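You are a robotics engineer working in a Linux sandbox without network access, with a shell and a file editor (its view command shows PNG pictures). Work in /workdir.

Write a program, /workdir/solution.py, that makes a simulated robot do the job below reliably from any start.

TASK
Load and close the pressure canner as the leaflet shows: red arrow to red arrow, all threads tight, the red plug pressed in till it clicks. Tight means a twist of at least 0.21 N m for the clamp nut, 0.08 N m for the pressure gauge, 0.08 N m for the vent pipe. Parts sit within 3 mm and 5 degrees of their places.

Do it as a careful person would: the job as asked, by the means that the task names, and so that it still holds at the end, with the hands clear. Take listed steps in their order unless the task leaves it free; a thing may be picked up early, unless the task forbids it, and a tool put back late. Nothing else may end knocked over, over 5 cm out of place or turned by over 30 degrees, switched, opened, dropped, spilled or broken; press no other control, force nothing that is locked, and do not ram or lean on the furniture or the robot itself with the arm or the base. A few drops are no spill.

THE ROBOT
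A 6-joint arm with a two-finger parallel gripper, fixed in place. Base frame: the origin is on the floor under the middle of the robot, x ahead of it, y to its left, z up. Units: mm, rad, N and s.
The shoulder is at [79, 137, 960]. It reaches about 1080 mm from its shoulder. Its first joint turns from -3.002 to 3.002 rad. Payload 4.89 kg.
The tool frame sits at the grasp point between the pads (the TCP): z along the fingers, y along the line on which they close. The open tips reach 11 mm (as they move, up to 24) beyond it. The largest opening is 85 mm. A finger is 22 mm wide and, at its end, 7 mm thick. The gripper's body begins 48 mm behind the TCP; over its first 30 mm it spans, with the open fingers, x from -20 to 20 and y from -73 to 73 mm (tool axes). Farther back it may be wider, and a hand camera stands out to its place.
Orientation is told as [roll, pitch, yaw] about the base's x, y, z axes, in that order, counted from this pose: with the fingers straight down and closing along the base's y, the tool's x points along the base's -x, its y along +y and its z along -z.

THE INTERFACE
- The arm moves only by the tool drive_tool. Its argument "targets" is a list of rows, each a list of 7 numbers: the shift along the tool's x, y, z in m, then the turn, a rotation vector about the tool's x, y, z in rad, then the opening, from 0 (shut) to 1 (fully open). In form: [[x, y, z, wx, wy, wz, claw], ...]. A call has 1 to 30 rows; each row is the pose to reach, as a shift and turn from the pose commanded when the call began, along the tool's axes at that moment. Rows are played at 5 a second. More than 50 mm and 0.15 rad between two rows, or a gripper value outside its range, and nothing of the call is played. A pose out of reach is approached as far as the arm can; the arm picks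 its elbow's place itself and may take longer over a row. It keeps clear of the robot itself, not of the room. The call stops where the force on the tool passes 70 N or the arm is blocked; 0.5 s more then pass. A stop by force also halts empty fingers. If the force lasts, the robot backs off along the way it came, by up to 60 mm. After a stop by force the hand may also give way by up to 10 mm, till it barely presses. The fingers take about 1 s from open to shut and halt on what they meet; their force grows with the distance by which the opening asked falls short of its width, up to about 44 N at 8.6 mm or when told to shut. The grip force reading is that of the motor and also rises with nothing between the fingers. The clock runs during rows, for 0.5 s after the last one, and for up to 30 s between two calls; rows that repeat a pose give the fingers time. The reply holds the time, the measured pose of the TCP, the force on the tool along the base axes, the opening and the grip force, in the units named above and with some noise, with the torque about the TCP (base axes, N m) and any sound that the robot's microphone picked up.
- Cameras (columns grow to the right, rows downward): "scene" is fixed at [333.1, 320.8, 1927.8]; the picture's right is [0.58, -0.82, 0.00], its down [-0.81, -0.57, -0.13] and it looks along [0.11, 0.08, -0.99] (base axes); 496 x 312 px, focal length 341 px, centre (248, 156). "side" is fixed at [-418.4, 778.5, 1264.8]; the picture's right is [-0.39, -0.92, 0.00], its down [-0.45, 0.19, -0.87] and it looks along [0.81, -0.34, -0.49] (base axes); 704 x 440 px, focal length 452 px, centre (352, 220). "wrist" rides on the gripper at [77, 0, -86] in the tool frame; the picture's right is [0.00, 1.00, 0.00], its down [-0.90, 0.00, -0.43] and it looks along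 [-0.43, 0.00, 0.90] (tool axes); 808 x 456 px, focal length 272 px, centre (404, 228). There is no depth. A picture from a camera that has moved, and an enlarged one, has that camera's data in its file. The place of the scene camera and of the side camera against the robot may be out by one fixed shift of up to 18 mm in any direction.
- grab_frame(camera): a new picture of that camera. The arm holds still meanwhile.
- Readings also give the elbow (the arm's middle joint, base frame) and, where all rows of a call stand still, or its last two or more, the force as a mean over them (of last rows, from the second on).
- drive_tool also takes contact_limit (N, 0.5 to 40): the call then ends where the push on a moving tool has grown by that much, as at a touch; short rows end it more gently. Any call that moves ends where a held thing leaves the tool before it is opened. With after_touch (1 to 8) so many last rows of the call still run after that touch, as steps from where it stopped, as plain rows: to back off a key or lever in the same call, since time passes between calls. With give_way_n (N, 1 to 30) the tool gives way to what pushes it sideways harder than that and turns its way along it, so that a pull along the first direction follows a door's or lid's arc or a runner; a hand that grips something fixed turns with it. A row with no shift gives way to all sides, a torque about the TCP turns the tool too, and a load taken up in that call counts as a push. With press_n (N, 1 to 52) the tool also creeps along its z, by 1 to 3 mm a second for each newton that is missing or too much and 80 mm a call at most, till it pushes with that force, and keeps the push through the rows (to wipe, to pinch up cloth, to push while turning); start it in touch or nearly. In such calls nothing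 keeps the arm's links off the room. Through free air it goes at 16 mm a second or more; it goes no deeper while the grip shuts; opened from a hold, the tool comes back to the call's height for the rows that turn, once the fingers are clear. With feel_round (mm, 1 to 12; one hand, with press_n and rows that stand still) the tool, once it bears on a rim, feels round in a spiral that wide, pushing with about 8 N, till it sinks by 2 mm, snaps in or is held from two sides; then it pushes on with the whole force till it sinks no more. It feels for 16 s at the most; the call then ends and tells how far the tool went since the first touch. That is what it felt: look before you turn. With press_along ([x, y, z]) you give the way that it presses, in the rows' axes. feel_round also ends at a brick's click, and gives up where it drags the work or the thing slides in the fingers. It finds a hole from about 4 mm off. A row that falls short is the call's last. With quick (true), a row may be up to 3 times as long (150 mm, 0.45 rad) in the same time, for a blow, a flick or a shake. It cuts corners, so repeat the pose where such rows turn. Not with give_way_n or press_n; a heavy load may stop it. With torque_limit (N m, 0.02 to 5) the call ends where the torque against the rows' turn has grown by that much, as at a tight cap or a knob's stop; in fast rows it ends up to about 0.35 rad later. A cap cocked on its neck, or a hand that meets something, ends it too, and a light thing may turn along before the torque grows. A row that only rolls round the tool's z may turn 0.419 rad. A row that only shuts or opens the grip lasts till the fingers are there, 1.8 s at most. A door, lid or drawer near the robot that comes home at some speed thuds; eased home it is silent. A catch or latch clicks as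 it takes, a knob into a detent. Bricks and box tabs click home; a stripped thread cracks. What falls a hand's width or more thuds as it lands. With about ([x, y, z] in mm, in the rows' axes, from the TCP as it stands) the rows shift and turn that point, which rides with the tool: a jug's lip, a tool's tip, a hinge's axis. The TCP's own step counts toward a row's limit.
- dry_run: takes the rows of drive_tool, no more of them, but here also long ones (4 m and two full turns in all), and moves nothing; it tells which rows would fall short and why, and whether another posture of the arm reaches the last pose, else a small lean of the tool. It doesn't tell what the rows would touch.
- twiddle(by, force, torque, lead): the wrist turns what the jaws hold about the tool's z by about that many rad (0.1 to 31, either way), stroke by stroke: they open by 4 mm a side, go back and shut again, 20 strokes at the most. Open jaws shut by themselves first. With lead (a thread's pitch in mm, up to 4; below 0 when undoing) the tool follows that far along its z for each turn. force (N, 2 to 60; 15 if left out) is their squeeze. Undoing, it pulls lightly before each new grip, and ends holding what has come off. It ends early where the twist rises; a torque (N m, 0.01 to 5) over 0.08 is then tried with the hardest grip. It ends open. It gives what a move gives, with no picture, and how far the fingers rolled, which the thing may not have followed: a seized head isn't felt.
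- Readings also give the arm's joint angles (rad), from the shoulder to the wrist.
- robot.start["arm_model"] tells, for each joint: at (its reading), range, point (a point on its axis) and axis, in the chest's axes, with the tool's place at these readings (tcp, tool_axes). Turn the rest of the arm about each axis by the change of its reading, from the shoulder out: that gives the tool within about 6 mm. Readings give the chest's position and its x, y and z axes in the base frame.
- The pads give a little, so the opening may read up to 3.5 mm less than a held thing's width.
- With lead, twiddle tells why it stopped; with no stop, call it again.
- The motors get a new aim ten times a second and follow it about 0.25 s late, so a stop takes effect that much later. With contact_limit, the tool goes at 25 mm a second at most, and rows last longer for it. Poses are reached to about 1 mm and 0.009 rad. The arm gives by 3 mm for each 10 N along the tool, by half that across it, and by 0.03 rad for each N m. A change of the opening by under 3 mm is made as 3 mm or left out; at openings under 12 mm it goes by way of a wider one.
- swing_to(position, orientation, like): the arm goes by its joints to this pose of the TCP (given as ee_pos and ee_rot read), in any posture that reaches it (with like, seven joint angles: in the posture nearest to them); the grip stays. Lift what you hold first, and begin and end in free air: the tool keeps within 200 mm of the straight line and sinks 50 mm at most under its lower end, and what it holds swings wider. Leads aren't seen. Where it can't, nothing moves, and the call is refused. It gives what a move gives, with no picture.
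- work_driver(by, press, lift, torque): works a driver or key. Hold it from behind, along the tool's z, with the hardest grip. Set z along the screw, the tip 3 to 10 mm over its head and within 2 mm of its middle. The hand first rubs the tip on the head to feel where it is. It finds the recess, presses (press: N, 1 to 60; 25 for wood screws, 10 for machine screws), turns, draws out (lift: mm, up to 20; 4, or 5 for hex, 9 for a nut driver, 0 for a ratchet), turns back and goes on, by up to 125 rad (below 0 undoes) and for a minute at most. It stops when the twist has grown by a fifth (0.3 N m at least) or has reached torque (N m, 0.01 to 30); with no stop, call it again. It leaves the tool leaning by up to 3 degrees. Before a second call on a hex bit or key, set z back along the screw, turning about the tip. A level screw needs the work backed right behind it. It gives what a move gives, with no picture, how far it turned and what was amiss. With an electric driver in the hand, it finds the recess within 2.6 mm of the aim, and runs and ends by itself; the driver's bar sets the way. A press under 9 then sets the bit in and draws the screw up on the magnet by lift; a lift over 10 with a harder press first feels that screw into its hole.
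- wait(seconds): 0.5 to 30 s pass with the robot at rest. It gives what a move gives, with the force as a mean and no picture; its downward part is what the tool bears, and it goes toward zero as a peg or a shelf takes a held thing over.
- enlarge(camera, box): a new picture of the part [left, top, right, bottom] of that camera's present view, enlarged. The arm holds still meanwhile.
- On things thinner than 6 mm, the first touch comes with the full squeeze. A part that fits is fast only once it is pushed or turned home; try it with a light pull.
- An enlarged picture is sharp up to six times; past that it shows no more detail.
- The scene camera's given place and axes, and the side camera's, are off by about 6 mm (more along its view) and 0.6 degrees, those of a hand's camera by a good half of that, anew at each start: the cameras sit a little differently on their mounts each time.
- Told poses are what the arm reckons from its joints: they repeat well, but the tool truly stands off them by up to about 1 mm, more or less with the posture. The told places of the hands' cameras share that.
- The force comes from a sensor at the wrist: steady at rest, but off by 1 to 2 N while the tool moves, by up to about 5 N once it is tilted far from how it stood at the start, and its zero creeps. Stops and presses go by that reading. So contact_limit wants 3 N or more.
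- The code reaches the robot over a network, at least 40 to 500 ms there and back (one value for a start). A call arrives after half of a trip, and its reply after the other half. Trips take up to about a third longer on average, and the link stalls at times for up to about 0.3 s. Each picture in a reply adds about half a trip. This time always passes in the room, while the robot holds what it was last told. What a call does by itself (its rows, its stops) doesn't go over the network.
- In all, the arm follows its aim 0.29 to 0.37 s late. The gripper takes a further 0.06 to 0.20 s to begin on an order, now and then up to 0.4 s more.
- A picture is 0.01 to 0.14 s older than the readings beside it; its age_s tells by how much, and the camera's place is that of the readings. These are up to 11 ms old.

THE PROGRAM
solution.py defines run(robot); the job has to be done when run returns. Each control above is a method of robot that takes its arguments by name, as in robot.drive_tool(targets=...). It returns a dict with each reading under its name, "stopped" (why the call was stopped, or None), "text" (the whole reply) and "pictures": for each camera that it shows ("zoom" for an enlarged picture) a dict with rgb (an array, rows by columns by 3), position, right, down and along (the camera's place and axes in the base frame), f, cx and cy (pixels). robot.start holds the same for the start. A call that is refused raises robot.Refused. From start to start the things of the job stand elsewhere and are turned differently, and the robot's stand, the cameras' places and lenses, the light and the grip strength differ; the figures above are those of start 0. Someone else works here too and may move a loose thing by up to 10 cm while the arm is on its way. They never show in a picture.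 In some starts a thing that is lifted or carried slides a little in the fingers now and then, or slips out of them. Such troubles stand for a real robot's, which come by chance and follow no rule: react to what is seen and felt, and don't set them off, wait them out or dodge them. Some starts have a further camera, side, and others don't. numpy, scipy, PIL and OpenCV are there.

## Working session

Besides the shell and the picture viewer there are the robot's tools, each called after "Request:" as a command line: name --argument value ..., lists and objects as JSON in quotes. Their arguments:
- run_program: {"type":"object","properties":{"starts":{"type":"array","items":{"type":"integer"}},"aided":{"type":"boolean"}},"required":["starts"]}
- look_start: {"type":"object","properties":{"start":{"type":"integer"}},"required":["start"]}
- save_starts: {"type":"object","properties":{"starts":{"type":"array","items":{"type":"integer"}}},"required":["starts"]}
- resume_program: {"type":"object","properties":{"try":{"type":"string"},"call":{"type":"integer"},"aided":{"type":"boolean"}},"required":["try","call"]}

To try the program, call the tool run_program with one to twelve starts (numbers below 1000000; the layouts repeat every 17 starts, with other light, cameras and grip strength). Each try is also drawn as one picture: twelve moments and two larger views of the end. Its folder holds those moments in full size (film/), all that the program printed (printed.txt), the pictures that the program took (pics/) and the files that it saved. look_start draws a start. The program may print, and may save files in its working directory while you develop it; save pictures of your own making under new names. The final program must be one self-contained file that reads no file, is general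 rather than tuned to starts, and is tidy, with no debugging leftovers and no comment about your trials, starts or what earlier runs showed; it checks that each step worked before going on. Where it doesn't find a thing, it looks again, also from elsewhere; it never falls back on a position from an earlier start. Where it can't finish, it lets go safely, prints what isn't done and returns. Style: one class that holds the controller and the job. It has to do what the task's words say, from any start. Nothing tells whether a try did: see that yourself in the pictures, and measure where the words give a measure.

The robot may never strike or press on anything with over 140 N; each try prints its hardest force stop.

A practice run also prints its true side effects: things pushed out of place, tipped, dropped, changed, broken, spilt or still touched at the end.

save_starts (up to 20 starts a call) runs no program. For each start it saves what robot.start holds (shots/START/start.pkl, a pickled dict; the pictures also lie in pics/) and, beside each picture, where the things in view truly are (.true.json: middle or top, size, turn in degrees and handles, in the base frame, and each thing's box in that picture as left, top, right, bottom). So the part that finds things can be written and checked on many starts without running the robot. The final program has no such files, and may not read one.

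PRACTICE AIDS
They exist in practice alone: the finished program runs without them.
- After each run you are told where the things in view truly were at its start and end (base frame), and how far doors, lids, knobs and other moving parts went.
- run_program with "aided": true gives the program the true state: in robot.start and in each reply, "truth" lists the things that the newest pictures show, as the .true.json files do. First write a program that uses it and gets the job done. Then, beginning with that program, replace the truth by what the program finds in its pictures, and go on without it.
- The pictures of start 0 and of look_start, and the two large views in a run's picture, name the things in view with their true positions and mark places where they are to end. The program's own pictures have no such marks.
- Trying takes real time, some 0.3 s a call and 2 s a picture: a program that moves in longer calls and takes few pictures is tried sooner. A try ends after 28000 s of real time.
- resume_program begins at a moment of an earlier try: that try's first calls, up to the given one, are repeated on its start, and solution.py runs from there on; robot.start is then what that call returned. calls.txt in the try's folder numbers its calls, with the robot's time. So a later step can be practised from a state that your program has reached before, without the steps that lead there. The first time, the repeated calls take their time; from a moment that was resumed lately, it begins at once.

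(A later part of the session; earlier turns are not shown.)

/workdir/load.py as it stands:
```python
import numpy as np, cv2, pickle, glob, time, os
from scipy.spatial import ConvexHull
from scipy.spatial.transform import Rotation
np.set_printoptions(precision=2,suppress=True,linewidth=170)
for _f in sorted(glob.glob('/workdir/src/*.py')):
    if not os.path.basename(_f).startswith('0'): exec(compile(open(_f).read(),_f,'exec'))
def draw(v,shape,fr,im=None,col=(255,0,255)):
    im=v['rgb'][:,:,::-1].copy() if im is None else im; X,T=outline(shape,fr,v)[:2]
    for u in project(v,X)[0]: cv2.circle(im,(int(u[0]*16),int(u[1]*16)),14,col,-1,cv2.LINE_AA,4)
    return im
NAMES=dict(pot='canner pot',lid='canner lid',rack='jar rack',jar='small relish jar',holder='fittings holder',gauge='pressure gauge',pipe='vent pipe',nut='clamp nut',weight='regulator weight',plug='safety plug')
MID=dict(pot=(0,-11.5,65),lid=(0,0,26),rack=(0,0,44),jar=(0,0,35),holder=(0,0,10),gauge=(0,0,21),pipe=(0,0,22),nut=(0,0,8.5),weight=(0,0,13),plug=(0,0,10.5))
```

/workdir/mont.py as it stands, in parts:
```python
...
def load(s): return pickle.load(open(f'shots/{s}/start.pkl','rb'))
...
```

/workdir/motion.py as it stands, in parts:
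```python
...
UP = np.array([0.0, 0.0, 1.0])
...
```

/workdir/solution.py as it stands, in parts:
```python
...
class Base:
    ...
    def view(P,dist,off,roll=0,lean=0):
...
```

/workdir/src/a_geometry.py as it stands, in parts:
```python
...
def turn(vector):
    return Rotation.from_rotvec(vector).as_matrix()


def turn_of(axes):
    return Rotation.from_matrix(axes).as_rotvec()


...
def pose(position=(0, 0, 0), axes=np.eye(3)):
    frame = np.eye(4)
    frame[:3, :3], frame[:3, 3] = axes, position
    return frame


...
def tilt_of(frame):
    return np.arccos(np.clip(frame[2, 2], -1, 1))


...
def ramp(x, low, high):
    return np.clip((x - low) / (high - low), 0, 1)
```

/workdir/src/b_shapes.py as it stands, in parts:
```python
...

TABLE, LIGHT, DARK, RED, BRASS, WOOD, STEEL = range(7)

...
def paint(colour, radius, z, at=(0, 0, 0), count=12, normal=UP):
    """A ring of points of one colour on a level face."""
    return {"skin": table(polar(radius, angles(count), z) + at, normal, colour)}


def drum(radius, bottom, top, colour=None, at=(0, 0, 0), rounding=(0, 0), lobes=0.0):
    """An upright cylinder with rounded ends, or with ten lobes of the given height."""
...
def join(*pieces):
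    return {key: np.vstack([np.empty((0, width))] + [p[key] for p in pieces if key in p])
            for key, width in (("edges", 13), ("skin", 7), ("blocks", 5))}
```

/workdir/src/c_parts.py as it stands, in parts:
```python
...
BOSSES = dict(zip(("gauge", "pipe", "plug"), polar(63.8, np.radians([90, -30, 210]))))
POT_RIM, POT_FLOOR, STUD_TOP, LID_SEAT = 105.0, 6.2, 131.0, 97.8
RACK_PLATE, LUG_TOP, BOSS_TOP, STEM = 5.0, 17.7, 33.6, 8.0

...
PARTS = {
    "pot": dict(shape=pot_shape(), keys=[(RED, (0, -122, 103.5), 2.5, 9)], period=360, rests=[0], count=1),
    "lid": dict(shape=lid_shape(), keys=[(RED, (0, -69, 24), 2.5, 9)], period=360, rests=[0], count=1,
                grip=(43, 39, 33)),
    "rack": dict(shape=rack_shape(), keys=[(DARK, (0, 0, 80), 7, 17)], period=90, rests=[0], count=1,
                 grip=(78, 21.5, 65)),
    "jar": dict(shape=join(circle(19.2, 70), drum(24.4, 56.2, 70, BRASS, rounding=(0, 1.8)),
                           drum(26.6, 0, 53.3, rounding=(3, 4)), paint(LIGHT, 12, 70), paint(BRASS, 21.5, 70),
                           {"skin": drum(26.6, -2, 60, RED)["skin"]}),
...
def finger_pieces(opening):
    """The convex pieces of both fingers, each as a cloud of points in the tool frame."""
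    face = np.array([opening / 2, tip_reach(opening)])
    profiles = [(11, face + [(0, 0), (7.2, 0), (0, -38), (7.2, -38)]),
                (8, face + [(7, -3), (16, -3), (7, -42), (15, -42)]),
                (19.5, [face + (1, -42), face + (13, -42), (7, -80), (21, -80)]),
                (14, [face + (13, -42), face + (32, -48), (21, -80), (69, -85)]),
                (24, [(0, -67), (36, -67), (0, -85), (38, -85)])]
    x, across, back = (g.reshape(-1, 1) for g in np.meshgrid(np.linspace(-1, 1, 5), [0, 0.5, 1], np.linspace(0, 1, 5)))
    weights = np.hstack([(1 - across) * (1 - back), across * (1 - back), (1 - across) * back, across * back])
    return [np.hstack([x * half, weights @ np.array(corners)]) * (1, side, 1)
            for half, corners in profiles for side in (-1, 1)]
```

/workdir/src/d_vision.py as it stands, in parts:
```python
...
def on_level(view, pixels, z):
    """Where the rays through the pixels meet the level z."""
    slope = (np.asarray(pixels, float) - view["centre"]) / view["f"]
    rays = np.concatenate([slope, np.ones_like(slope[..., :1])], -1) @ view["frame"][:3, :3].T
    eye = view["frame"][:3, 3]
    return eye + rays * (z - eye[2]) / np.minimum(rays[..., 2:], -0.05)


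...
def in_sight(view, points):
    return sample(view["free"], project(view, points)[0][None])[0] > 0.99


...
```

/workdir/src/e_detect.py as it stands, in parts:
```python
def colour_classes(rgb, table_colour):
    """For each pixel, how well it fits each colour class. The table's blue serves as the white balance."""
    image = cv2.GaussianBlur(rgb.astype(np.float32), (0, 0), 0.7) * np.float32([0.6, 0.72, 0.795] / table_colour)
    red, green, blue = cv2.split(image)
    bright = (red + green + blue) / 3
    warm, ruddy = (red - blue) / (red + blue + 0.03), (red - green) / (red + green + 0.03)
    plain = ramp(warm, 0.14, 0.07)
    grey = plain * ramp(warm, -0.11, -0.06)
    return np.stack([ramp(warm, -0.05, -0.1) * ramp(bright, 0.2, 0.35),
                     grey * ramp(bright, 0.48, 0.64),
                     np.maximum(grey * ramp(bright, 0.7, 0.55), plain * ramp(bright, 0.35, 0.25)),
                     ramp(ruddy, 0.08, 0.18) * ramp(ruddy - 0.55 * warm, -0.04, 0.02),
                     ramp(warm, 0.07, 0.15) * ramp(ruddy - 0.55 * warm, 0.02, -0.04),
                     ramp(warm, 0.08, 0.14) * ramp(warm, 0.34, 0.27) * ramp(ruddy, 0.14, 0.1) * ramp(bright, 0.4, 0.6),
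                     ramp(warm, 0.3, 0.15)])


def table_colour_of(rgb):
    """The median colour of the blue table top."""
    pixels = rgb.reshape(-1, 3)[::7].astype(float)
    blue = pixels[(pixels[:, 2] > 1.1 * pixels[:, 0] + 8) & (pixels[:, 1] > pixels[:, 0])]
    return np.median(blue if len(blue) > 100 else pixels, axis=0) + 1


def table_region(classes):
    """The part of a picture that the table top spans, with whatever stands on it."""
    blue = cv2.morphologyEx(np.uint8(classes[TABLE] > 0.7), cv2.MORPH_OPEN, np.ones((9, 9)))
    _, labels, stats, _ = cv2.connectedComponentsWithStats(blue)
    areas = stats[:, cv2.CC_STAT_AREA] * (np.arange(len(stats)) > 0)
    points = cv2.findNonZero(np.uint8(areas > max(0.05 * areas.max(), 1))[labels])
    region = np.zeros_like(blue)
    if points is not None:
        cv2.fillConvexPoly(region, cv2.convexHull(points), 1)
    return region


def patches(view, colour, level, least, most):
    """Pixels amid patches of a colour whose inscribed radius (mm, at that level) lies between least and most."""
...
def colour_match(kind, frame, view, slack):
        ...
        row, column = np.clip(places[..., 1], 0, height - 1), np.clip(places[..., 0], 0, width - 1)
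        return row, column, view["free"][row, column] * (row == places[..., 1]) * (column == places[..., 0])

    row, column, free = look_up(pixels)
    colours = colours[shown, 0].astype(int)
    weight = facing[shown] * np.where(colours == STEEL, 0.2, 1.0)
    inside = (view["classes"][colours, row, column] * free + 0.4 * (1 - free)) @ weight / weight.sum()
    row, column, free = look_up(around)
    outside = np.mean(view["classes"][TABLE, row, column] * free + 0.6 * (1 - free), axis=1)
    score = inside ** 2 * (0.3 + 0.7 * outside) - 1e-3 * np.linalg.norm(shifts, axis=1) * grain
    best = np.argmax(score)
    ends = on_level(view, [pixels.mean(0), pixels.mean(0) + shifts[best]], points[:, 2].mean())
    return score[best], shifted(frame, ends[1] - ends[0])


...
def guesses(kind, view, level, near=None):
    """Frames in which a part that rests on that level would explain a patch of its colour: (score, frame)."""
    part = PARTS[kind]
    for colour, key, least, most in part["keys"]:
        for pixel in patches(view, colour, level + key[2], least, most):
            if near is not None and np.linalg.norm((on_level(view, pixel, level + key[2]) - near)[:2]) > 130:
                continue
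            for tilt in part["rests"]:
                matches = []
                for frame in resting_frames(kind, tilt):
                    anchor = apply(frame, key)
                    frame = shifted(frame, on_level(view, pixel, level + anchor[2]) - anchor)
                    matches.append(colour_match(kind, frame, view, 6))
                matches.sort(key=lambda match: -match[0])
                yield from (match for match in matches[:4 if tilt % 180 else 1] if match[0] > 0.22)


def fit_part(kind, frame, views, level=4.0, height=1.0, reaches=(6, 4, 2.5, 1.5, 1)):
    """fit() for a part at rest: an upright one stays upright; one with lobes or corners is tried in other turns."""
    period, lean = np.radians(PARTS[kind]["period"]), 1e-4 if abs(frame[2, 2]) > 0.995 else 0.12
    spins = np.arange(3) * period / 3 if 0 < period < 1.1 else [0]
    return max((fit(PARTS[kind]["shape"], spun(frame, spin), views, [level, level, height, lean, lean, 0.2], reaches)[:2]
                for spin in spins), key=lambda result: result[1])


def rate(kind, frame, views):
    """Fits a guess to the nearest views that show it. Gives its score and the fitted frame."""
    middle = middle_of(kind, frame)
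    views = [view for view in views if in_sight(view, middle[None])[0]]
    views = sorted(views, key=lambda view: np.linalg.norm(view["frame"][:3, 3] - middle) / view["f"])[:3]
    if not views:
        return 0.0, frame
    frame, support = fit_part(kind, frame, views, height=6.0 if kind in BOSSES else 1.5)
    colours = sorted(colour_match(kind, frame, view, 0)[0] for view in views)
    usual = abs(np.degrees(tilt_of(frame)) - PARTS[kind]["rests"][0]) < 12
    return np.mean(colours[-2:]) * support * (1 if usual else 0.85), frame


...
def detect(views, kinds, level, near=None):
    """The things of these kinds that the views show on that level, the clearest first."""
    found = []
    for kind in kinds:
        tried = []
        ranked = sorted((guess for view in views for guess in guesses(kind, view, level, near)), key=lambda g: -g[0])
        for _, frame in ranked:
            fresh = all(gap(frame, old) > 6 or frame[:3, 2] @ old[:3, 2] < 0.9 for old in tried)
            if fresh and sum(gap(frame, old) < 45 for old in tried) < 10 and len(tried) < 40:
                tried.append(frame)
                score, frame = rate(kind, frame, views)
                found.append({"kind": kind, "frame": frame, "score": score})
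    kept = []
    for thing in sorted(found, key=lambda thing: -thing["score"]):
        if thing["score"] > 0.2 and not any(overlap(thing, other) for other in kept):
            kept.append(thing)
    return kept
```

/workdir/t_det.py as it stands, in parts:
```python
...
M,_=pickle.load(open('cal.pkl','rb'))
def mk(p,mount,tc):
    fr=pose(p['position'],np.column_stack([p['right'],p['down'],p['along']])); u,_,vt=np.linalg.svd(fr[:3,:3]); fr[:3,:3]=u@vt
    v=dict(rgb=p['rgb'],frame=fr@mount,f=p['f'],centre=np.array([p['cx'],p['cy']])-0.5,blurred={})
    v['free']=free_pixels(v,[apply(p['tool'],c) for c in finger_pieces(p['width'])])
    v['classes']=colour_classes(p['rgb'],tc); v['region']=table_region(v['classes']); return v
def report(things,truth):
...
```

View /workdir/v/a.png

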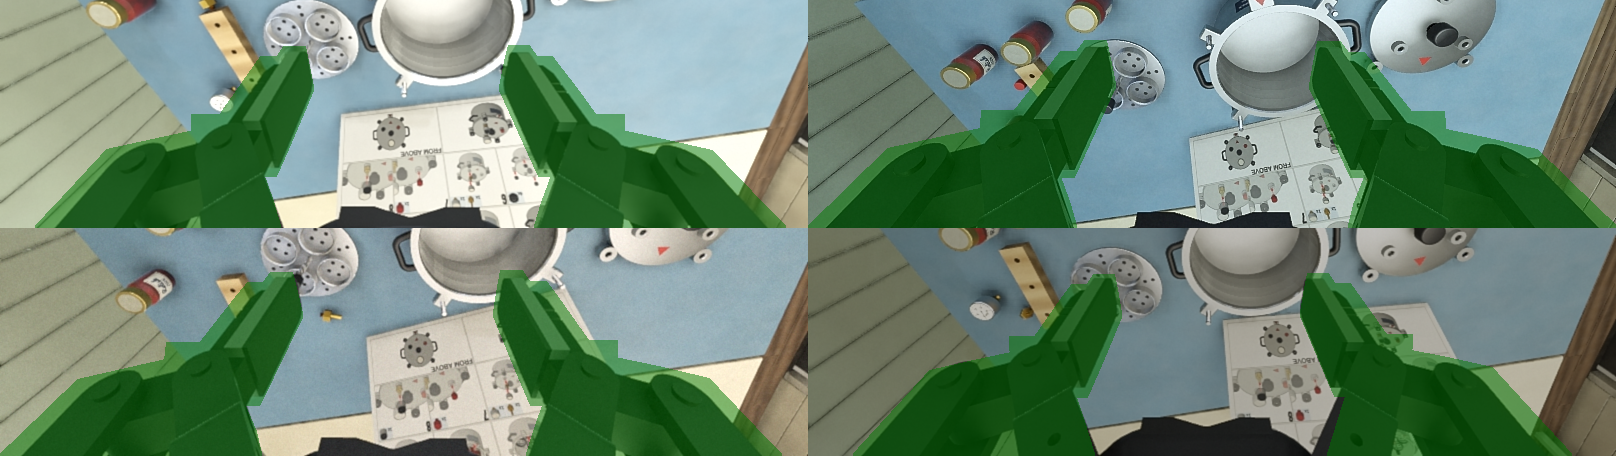

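```bash
cd /workdir && sed -i 's/(24, \[(0, -67), (36, -67), (0, -85), (38, -85)\])/(37, [(0, -66), (36, -66), (0, -85), (38, -85)])/' src/c_parts.py && cat > t_cal.py <<'EOF'
from t_det import *
def true_frame(kind,t):
    ax=turn(np.radians(t['yaw'])*UP); return pose(np.array(t['centre'])-ax@MID[kind],ax)
for s in (0,10,11,14):
    pics,truth=pickle.load(open(f'runs/007_start{s}/data.pkl','rb')); tc=np.median([table_colour_of(pics[f's{k}']['rgb']) for k in range(6)],0)
    pot=true_frame('pot',[t for t in truth if t['name']==NAMES['pot']][0])
    print(s,'old',M[s][:3,3],turn_of(M[s][:3,:3])*1000,'f',pics['s0']['f'],'ages',[round(p['age_s'],2) for p in pics.values()][:11])
    for names in (['c%d'%k for k in range(5)],['c%d'%k for k in range(5)]+['s1','s4']):
        V=[mk(pics[n],np.eye(4),tc) for n in names]
        fr,sup,m=fit(PARTS['pot']['shape'],pot,V,[5,5,5,1e-4,1e-4,.1],(10,8,6,4,3,2,1.2,.8,.8),mount_doubt=[4,4,4,.01,.01,.01])
        print('   new',m[:3,3],turn_of(m[:3,:3])*1000,round(sup,2),(fr-pot)[:3,3])
    out=[]
    for k in range(6):
        v=mk(pics[f's{k}'],m,tc); E=[]
        for kind in ('nut','plug','weight','jar'):
            for t in truth:
                if t['name']==NAMES[kind] and in_sight(v,np.array([t['centre']],float))[0]:
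                    f0=true_frame(kind,t); f,su=fit_part(kind,f0,[v],height=1e-3,reaches=(8,6,4,2.5,1.5,1))
                    if su>.5: E.append((f-f0)[:2,3])
        out.append(str(np.round(np.median(E,0),1)) if E else '-')
    print('   view errors',' '.join(out))
EOF
python t_cal.py; head -30 runs/007_start11/printed.txt | cut -c1-150 | head -14
```

```text
0 old [-0.92 -1.39  3.08] [ 4.04 -6.08 -0.29] f 271.9 ages [0.04, 0.05, 0.04, 0.02, 0.03, 0.04, 0.05, 0.04, 0.03, 0.02, 0.05]
   new [-0.82 -1.32  3.08] [ 4.25 -6.48 -0.01] 0.91 [ 0.24  0.75 -1.1 ]
   new [-1.12 -1.14  3.09] [ 4.77 -4.82 -3.19] 0.9 [ 0.24  0.75 -1.08]
   view errors [0.1 0.4] [0.  0.9] [-0.3  0.9] [-0.6  1. ] [-1.   0.7] [0.2 0.9]
10 old [-0.26  1.39  7.65] [ 3.63  1.38 -2.26] f 271.9 ages [0.04, 0.06, 0.03, 0.04, 0.05, 0.03, 0.04, 0.06, 0.04, 0.04, 0.04]
   new [-0.23  1.44  7.66] [ 3.78  1.4  -2.81] 0.94 [-0.12  0.19 -0.63]
   new [0.13 0.98 7.62] [ 2.35  0.46 -3.97] 0.94 [-0.14  0.2  -0.69]
   view errors [-0.8  0. ] [-0.5  0.6] [-1.1  0.4] [-1.   0.6] [-1.9  1.4] [-0.5  0.3]
11 old [ 3.7  -0.51  5.59] [  0.9  -10.07   3.94] f 271.9 ages [0.03, 0.03, 0.02, 0.05, 0.04, 0.03, 0.03, 0.05, 0.04, 0.04, 0.03]
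   new [ 3.83 -0.47  5.61] [  1.03 -10.69   4.68] 0.93 [-0.11  0.45 -1.09]
   new [ 2.03 -0.36  5.64] [ 1.53 -2.44 -5.83] 0.92 [-0.07  0.41 -1.11]
   view errors [ 0.1 -0.1] [0.3 0.8] [-0.4  0.6] - - [0.1 0.9]
14 old [ 1.08 -1.33 -2.67] [11.28  1.4   2.27] f 271.9 ages [0.08, 0.08, 0.1, 0.08, 0.07, 0.07, 0.09, 0.08, 0.09, 0.08, 0.08]
   new [ 1.14 -1.24 -2.66] [11.56  1.17  2.49] 0.93 [ 0.28 -0.52 -2.16]
   new [ 0.29 -1.39 -2.64] [11.16  4.88 -2.34] 0.92 [ 0.3  -0.54 -2.2 ]
   view errors [-0.1 -1.5] [ 0.4 -1.6] [-0.1 -1.4] [ 0.5 -0.3] - [ 1.  -0.9]
[ 6.020e+01 -1.000e-01  9.601e+02] 816.9988983603573 133.91152 99.95469 242.05057 (np.float64(-0.011371943342034568), np.float64(272.5924679024889)) [
1.5 [-0.4 -0.7  0.3] [ 0.  0. -0.] 0.0 [  0.   247.52] -0.003
3.9 [0.5 0.3 0. ] [ 0.002 -0.    -0.003] 0.0 [ -0.   247.43] -0.002
6.4 [ 0.6 -0.1  0.9] [0.006 0.001 0.001] 0.0 [ -0.   247.31] 0.003
8.6 [0.5 0.2 1. ] [ 0.002 -0.001 -0.   ] 0.05 [ 0.   29.88] 0.002
11.3 [ 0.1 -1.1  0.6] [-0.004  0.002  0.001] 0.05 [-0. 30.] -0.002
13.9 [ 0.1 -1.2 -0.3] [-0.001  0.     0.002] 0.05 [ 0.  30.1] 0.0
19.0 [-0.8  0.3  0.3] [-0.    -0.001 -0.004] 0.0 [ -2.6  167.54] -2.604
21.6 [ 0.4 -0.1  0.6] [-0.002  0.    -0.001] -0.1 [ -0.9  117.57] -0.902
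23.8 [ 0.8 -0.4 -0.1] [-0.005  0.002 -0.002] 0.45 [  0.   362.81] -0.005
26.0 [ 0.2 -0.5  0.7] [0.002 0.001 0.003] -0.1 [  0.9  118.86] 0.902
28.7 [-0.3  0.6 -0. ] [0.001 0.004 0.003] 0.3 [  2.6  304.08] 2.601
33.2 [ 0.6 -0.3  0.2] [ 0.    -0.002  0.004] 0.0 [ -0.   303.19] 0.002
35.3 [ 0.7 -0.7  0.1] [-0.002  0.002 -0.003] 0.0 [  0.   364.33] -0.007
```

```bash
cd /workdir && python - <<'EOF'
s=open('/workdir/src/c_parts.py').read()
s=s.replace("= 105.0, 6.2, 131.0, 97.8","= 104.0, 6.2, 131.0, 97.8").replace("103.5","102.5")
open('/workdir/src/c_parts.py','w').write(s)
EOF
cat > t_cal.py <<'EOF'
from t_det import *
def true_frame(kind,t):
    ax=turn(np.radians(t['yaw'])*UP); return pose(np.array(t['centre'])-ax@MID[kind],ax)
ims=[]
for s in (0,10,11,14):
    pics,truth=pickle.load(open(f'runs/007_start{s}/data.pkl','rb')); tc=np.median([table_colour_of(pics[f's{k}']['rgb']) for k in range(6)],0)
    pot=true_frame('pot',[t for t in truth if t['name']==NAMES['pot']][0])
    V=[mk(pics[n],np.eye(4),tc) for n in ['c%d'%k for k in range(5)]+['s%d'%k for k in range(6)]]
    fr,sup,m=fit(PARTS['pot']['shape'],pot,V,[5,5,5,1e-4,1e-4,.1],(10,8,6,4,3,2,1.2,.8,.8),mount_doubt=[4,4,4,.01,.01,.01])
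    print('   new',m[:3,3],turn_of(m[:3,:3])*1000,round(sup,2),(fr-pot)[:3,3]); M[s]=m
    for n in ('pipe','gauge'):
        rgb=pics[n]['rgb'][:,176:632]; im=cv2.GaussianBlur(rgb.astype(np.float32),(0,0),.7)*np.float32([0.6,0.72,0.795]/tc); r,g,b=cv2.split(im)
        w=(r-b)/(r+b+.03); ims.append(cv2.resize(np.vstack([rgb[:,:,::-1],cv2.applyColorMap(np.uint8(np.clip(w/0.6,0,1)*255),cv2.COLORMAP_JET)]),None,fx=.45,fy=.45,interpolation=cv2.INTER_AREA))
pickle.dump((M,None),open('cal.pkl','wb')); cv2.imwrite('v/a.png',np.hstack(ims))
EOF
python t_cal.py
```

```text
   new [-1.03 -0.81  3.03] [ 5.74 -5.31 -2.19] 0.85 [ 0.23  0.76 -0.07]
   new [0.38 1.42 7.55] [ 3.53 -0.09 -5.03] 0.9 [-0.15  0.18  0.4 ]
   new [ 2.33 -0.38  5.58] [ 1.37 -3.4  -6.05] 0.85 [-0.06  0.42 -0.18]
   new [ 0.34 -0.99 -2.72] [12.29  4.48 -1.28] 0.87 [ 0.31 -0.55 -1.18]
```

View /workdir/v/a.png

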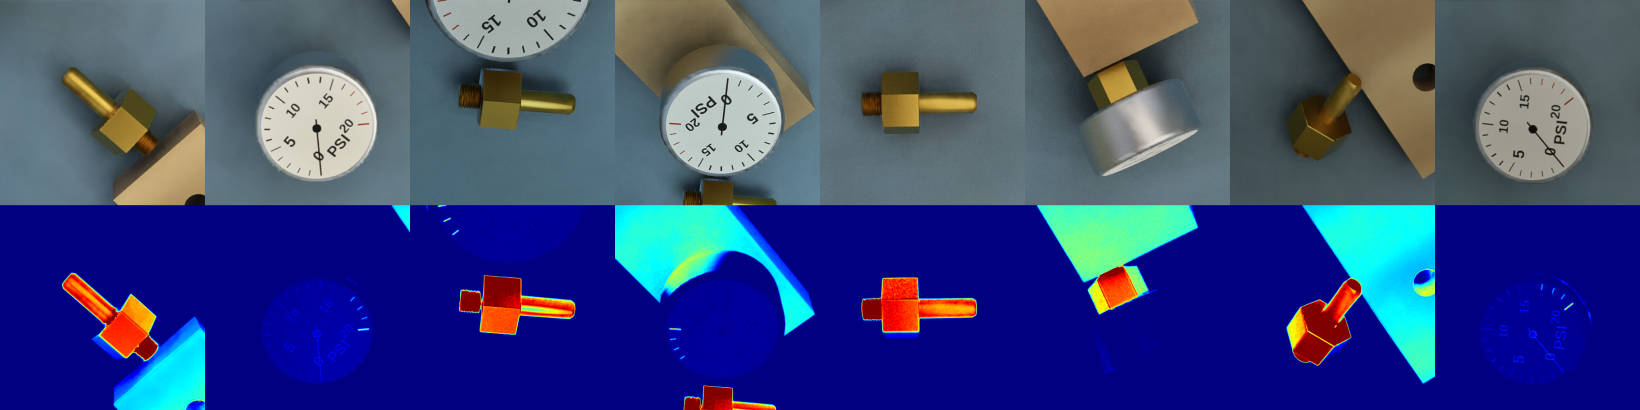

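```bash
cd /workdir && python - <<'EOF'
s=open('/workdir/src/b_shapes.py').read()
s=s.replace("TABLE, LIGHT, DARK, RED, BRASS, WOOD, STEEL = range(7)","TABLE, LIGHT, DARK, RED, BRASS, GOLD, WOOD, STEEL = range(8)")
open('/workdir/src/b_shapes.py','w').write(s)
s=open('/workdir/src/c_parts.py').read()
s=s.replace("drum(24.4, 56.2, 70, BRASS,","drum(24.4, 56.2, 70, GOLD,").replace("paint(BRASS, 21.5, 70)","paint(GOLD, 21.5, 70)")
s=s.replace("RACK_PLATE, LUG_TOP, BOSS_TOP, STEM = 5.0, 17.7, 33.6, 8.0","RACK_PLATE, LUG_TOP, BOSS_TOP, STEM, HOLDER_TOP = 5.0, 17.7, 33.6, 8.0, 20.0")
open('/workdir/src/c_parts.py','w').write(s)
s=open('/workdir/src/e_detect.py').read()
s=s.replace('''                     ramp(warm, 0.07, 0.15) * ramp(ruddy - 0.55 * warm, 0.02, -0.04),
''','''                     yellow * ramp(warm, 0.21, 0.34),
                     yellow * ramp(warm, 0.07, 0.15),
''').replace('''    return np.stack([ramp(warm, -0.05''','''    yellow = ramp(ruddy - 0.55 * warm, 0.02, -0.04)
    return np.stack([ramp(warm, -0.05''').replace("ramp(ruddy, 0.08, 0.18) * ramp(ruddy - 0.55 * warm, -0.04, 0.02)","ramp(ruddy, 0.08, 0.18) * (1 - yellow)")
s=s.replace("ramp(warm, 0.34, 0.27)","ramp(warm, 0.38, 0.3)")
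a=s.index('def table_colour_of'); b=s.index('def table_region')
s=s[:a]+'''def table_colour_of(rgb, otherwise):
    """The median colour of the blue table top, if the picture shows enough of it."""
    pixels = rgb.reshape(-1, 3)[::7].astype(float)
    red, green, blue = (pixels / otherwise).T
    bluish = pixels[(blue > 0.88 * red) & (green > 0.9 * red) & (pixels[:, 2] > 60)]
    return np.median(bluish, axis=0) if len(bluish) > 0.08 * len(pixels) else otherwise


'''+s[b:]
s=s.replace('''np.mean(view["classes"][TABLE, row, column] * free + 0.6 * (1 - free), axis=1)''','''np.mean(bare * free + 0.6 * (1 - free), axis=1)''').replace('''    outside = np''','''    bare = np.maximum(view["classes"][TABLE, row, column], 0.8 * view["classes"][WOOD, row, column] * (kind in BOSSES))
    outside = np''')
s=s.replace('''            for tilt in part["rests"]:
''','''            for tilt, lift in [(tilt, 0) for tilt in part["rests"]] + [(0, HOLDER_TOP - STEM)] * (kind in BOSSES):
''').replace("on_level(view, pixel, level + anchor[2])","on_level(view, pixel, level + lift + anchor[2])")
s=s.replace("all(gap(frame, old) > 6 or","all(np.linalg.norm((frame - old)[:3, 3]) > 6 or").replace("height=6.0 if kind in BOSSES else 1.5","height=1.5")
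s=s.replace("sum(gap(frame, old) < 45 for old in tried) < 10","sum(gap(frame, old) < 45 for old in tried) < 14")
open('/workdir/src/e_detect.py','w').write(s)
s=open('t_det.py').read()
s=s.replace("colour_classes(p['rgb'],tc)","colour_classes(p['rgb'],table_colour_of(p['rgb'],tc))").replace("np.median([table_colour_of(pics[f's{k}']['rgb']) for k in range(6)],0)","np.median([table_colour_of(pics[f's{k}']['rgb'],np.array([120,144,159.])) for k in range(6)],0); print(tc)")
open('t_det.py','w').write(s)
EOF
python -m cProfile -s cumtime t_det.py | head -32 | cut -c1-420
```

```text
[146.5 174.5 185. ]
0 44 plug 0.95, weight 0.88, nut 0.88, nut 0.81, nut 0.79, nut 0.78, rack 0.75, lid 0.73, jar 0.66, gauge 0.61, holder 0.61, jar 0.58, jar 0.56, jar 0.55, pot 0.52, pipe 0.38
     nut : nut 0.87 0.5;     weight : weight 0.85 0.4;     lid : lid 0.82 0.3;     rack : rack 0.91 0.1;     plug : plug 1.00 0.3;     jar : jar 0.51 0.2;     pipe : pipe 0.53 0.6;     pipe2 : pipe 0.77 0.5;     gauge : gauge 0.70 0.5;     gauge2 : gauge 0.74 0.9;
[126.5 164.  181.5]
10 51 nut 0.95, nut 0.88, nut 0.87, lid 0.79, rack 0.75, weight 0.74, nut 0.73, pot 0.60, jar 0.60, jar 0.58, plug 0.57 [3,51], jar 0.53, gauge 0.48, jar 0.40, holder 0.36, pipe 0.30
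     nut : nut 0.95 0.5;     weight : weight 0.73 0.5;     lid : lid 0.82 0.2;     rack : rack 0.89 0.1;     plug : plug 0.99 0.3;     jar : jar 0.67 0.2;     pipe : pipe 0.82 0.6;     pipe2 : pipe 0.78 0.7;     gauge : gauge 0.64 0.9;     gauge2 : gauge 0.75 1.3;
[125. 147. 157.]
11 49 plug 0.96, weight 0.91, nut 0.81, nut 0.80, nut 0.79, nut 0.79, rack 0.73, lid 0.70, jar 0.66, holder 0.60, jar 0.60, jar 0.55, pot 0.54, pipe 0.47, jar 0.46, gauge 0.30
     nut : nut 0.90 0.4;     weight : weight 0.84 0.4;     lid : lid 0.73 0.2;     rack : rack 0.85 0.1;     plug : plug 1.00 0.2;     jar :  0.1;     pipe : pipe 0.85 0.4;     pipe2 : pipe 0.69 0.4;     gauge : gauge 0.53 0.9;     gauge2 : gauge 0.55 1.1;
[111.5 132.  138. ]
14 53 plug 0.93, weight 0.89, nut 0.86, nut 0.84, nut 0.83, rack 0.82, nut 0.79, pot 0.72, lid 0.66, holder 0.63, jar 0.59, gauge 0.56, jar 0.55, jar 0.44, pipe 0.38, jar 0.35
     nut : nut 0.93 0.5;     weight : weight 0.84 0.5;     lid : lid 0.90 0.2;     rack : rack 0.87 0.1;     plug : plug 1.00 0.3;     jar : jar 0.54 0.1;     pipe : pipe 0.61 0.3;     pipe2 : pipe 0.69 0.8;     gauge : gauge 0.47 [14,56], gauge 0.22 [59,180] 1.2;     gauge2 : gauge 0.68 0.4;
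         77598291 function calls (77555534 primitive calls) in 217.287 seconds

   Ordered by: cumulative time

   ncalls  tottime  percall  cumtime  percall filename:lineno(function)
    383/1    0.015    0.000  217.291  217.291 {built-in method builtins.exec}
        1    0.111    0.111  217.291  217.291 t_det.py:1(<module>)
       44    0.084    0.002  211.084    4.797 e_detect.py:172(detect)
   171458    0.199    0.000  132.587    0.001 {built-in method builtins.sorted}
    15274    0.018    0.000  129.496    0.008 e_detect.py:177(<genexpr>)
    15474    1.428    0.000  129.478    0.008 e_detect.py:122(guesses)
   117506   21.816    0.000  117.709    0.001 e_detect.py:76(colour_match)
     1288    0.042    0.000   71.564    0.056 e_detect.py:147(rate)
677711/649601    0.180    0.000   68.475    0.000 {built-in method builtins.max}
     1280    0.022    0.000   68.353    0.053 e_detect.py:139(fit_part)
     3854    0.046    0.000   68.313    0.018 e_detect.py:143(<genexpr>)
     2574    4.604    0.002   68.142    0.026 d_vision.py:92(fit)
   145616   13.070    0.000   32.422    0.000 d_vision.py:38(unhidden)
    28110    7.015    0.000   27.604    0.001 d_vision.py:65(find_edges)
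    28110    3.874    0.000   25.301    0.001 d_vision.py:50(outline)
```

```bash
cd /workdir && cat > t_x.py <<'EOF'
from t_det import *
for s in (0,11,14):
    pics,truth=pickle.load(open(f'runs/007_start{s}/data.pkl','rb')); tc=np.median([table_colour_of(pics[f's{k}']['rgb'],np.array([120,144,159.])) for k in range(6)],0)
    for n in ('s1','c0','c2','nut','jar','gauge','gauge2','pipe','lid'):
        c=table_colour_of(pics[n]['rgb'],tc); im=pics[n]['rgb'].reshape(-1,3).astype(float); w=im[im.sum(1)>np.percentile(im.sum(1),97)].mean(0)
        print(s,n,'table',np.round(c/tc,2),'white',np.round(w/tc*[.6,.72,.795],2),end=' | ' if n in('s1','c2','jar','gauge2') else '\n')
EOF
python t_x.py
```

```text
0 s1 table [1.1  1.08 1.08] white [1.04 1.05 1.09] | 0 c0 table [0.87 0.88 0.89] white [1.04 1.05 1.08]
0 c2 table [0.68 0.71 0.72] white [0.9  0.89 0.89] | 0 nut table [0.86 0.87 0.89] white [0.54 0.65 0.74]
0 jar table [0.7  0.72 0.75] white [0.93 0.9  0.8 ] | 0 gauge table [0.63 0.66 0.68] white [0.91 0.9  0.88]
0 gauge2 table [0.7  0.73 0.75] white [1.03 1.03 1.03] | 0 pipe table [0.66 0.68 0.7 ] white [0.82 0.71 0.51]
0 lid table [0.77 0.78 0.79] white [0.9 0.9 0.9]
11 s1 table [1.1  1.1  1.09] white [1.19 1.17 1.14] | 11 c0 table [0.77 0.78 0.78] white [0.99 0.98 0.96]
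11 c2 table [0.78 0.8  0.81] white [1.01 1.   0.97] | 11 nut table [0.82 0.82 0.82] white [0.55 0.65 0.72]
11 jar table [0.76 0.78 0.78] white [0.96 0.92 0.79] | 11 gauge table [0.73 0.75 0.76] white [0.9  0.91 0.91]
11 gauge2 table [0.64 0.67 0.68] white [0.89 0.88 0.86] | 11 pipe table [0.75 0.77 0.77] white [0.69 0.68 0.53]
11 lid table [0.78 0.78 0.78] white [0.9  0.89 0.87]
14 s1 table [1.03 1.02 1.01] white [1.01 1.01 1.03] | 14 c0 table [0.75 0.76 0.76] white [0.95 0.96 0.98]
14 c2 table [0.7  0.73 0.73] white [0.93 0.93 0.94] | 14 nut table [0.91 0.9  0.89] white [0.58 0.68 0.75]
14 jar table [0.59 0.61 0.63] white [0.83 0.8  0.67] | 14 gauge table [0.61 0.64 0.64] white [0.89 0.89 0.88]
14 gauge2 table [0.57 0.6  0.61] white [0.82 0.82 0.82] | 14 pipe table [0.6  0.62 0.62] white [0.85 0.86 0.85]
14 lid table [0.77 0.77 0.76] white [0.87 0.87 0.88]
```

```bash
cd /workdir && cat > t_x.py <<'EOF'
from t_det import *
ims=[]
for s,n in ((11,'jar'),(0,'jar'),(14,'gauge')):
    pics,truth=pickle.load(open(f'runs/007_start{s}/data.pkl','rb')); tc=np.median([table_colour_of(pics[f's{k}']['rgb'],np.array([120,144,159.])) for k in range(6)],0)
    v=mk(pics[n],M[s],tc)
    pal=np.array([(200,120,40),(255,255,255),(90,0,90),(0,0,255),(0,0,55),(0,200,200),(0,0,0),(0,0,0)],float)
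    c=np.clip(np.einsum('khw,kc->hwc',v['classes'],pal),0,255).astype(np.uint8); im=v['rgb'][:,:,::-1].copy()
    for sc,fr in guesses(n,v,734.5): r=rate(n,fr,[v]); print(n,round(sc,2),round(r[0],2),int(np.degrees(tilt_of(r[1]))),r[1][:3,3],end='; ')
    print([patches(v,col,734.5+k[2],a,b) for col,k,a,b in PARTS[n]['keys']])
    ims.append(np.vstack([im[:,150:660],c[:,150:660]]))
cv2.imwrite('v/a.png',cv2.resize(np.hstack(ims),None,fx=.6,fy=.6,interpolation=cv2.INTER_AREA))
EOF
python t_x.py | cut -c1-900
```

```text
[array([], shape=(0, 2), dtype=int64), array([], shape=(0, 2), dtype=int64)]
jar 0.59 0.51 0 [464.72 282.16 733.23]; [array([[423, 279]]), array([], shape=(0, 2), dtype=int64)]
gauge 1.0 0.44 0 [910.14 163.2  734.56]; gauge 0.99 0.42 56 [941.14 168.62 738.78]; gauge 0.99 0.46 56 [935.74 147.11 738.68]; gauge 0.99 0.44 55 [929.54 183.71 738.37]; gauge 0.97 0.47 55 [937.42 178.39 737.8 ]; gauge 1.0 0.45 0 [907.05 162.   746.05]; gauge 0.43 0.07 51 [907.46 219.16 737.38]; gauge 0.39 0.04 53 [896.36 224.3  738.2 ]; gauge 0.37 0.06 51 [909.8  215.65 737.6 ]; gauge 0.28 0.04 51 [908.5 218.8 737.5]; gauge 0.9 0.22 179 [906.39 222.38 776.36]; gauge 0.41 0.08 49 [900.13 226.39 737.01]; gauge 0.38 0.07 54 [898.32 227.2  738.6 ]; gauge 0.37 0.0 52 [904.78 222.38 738.05]; gauge 0.24 0.0 52 [910.82 222.75 738.05]; gauge 0.86 0.16 179 [906.12 223.01 776.5 ]; [array([[392, 280]]), array([[745, 235],
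       [807, 208]])]
```

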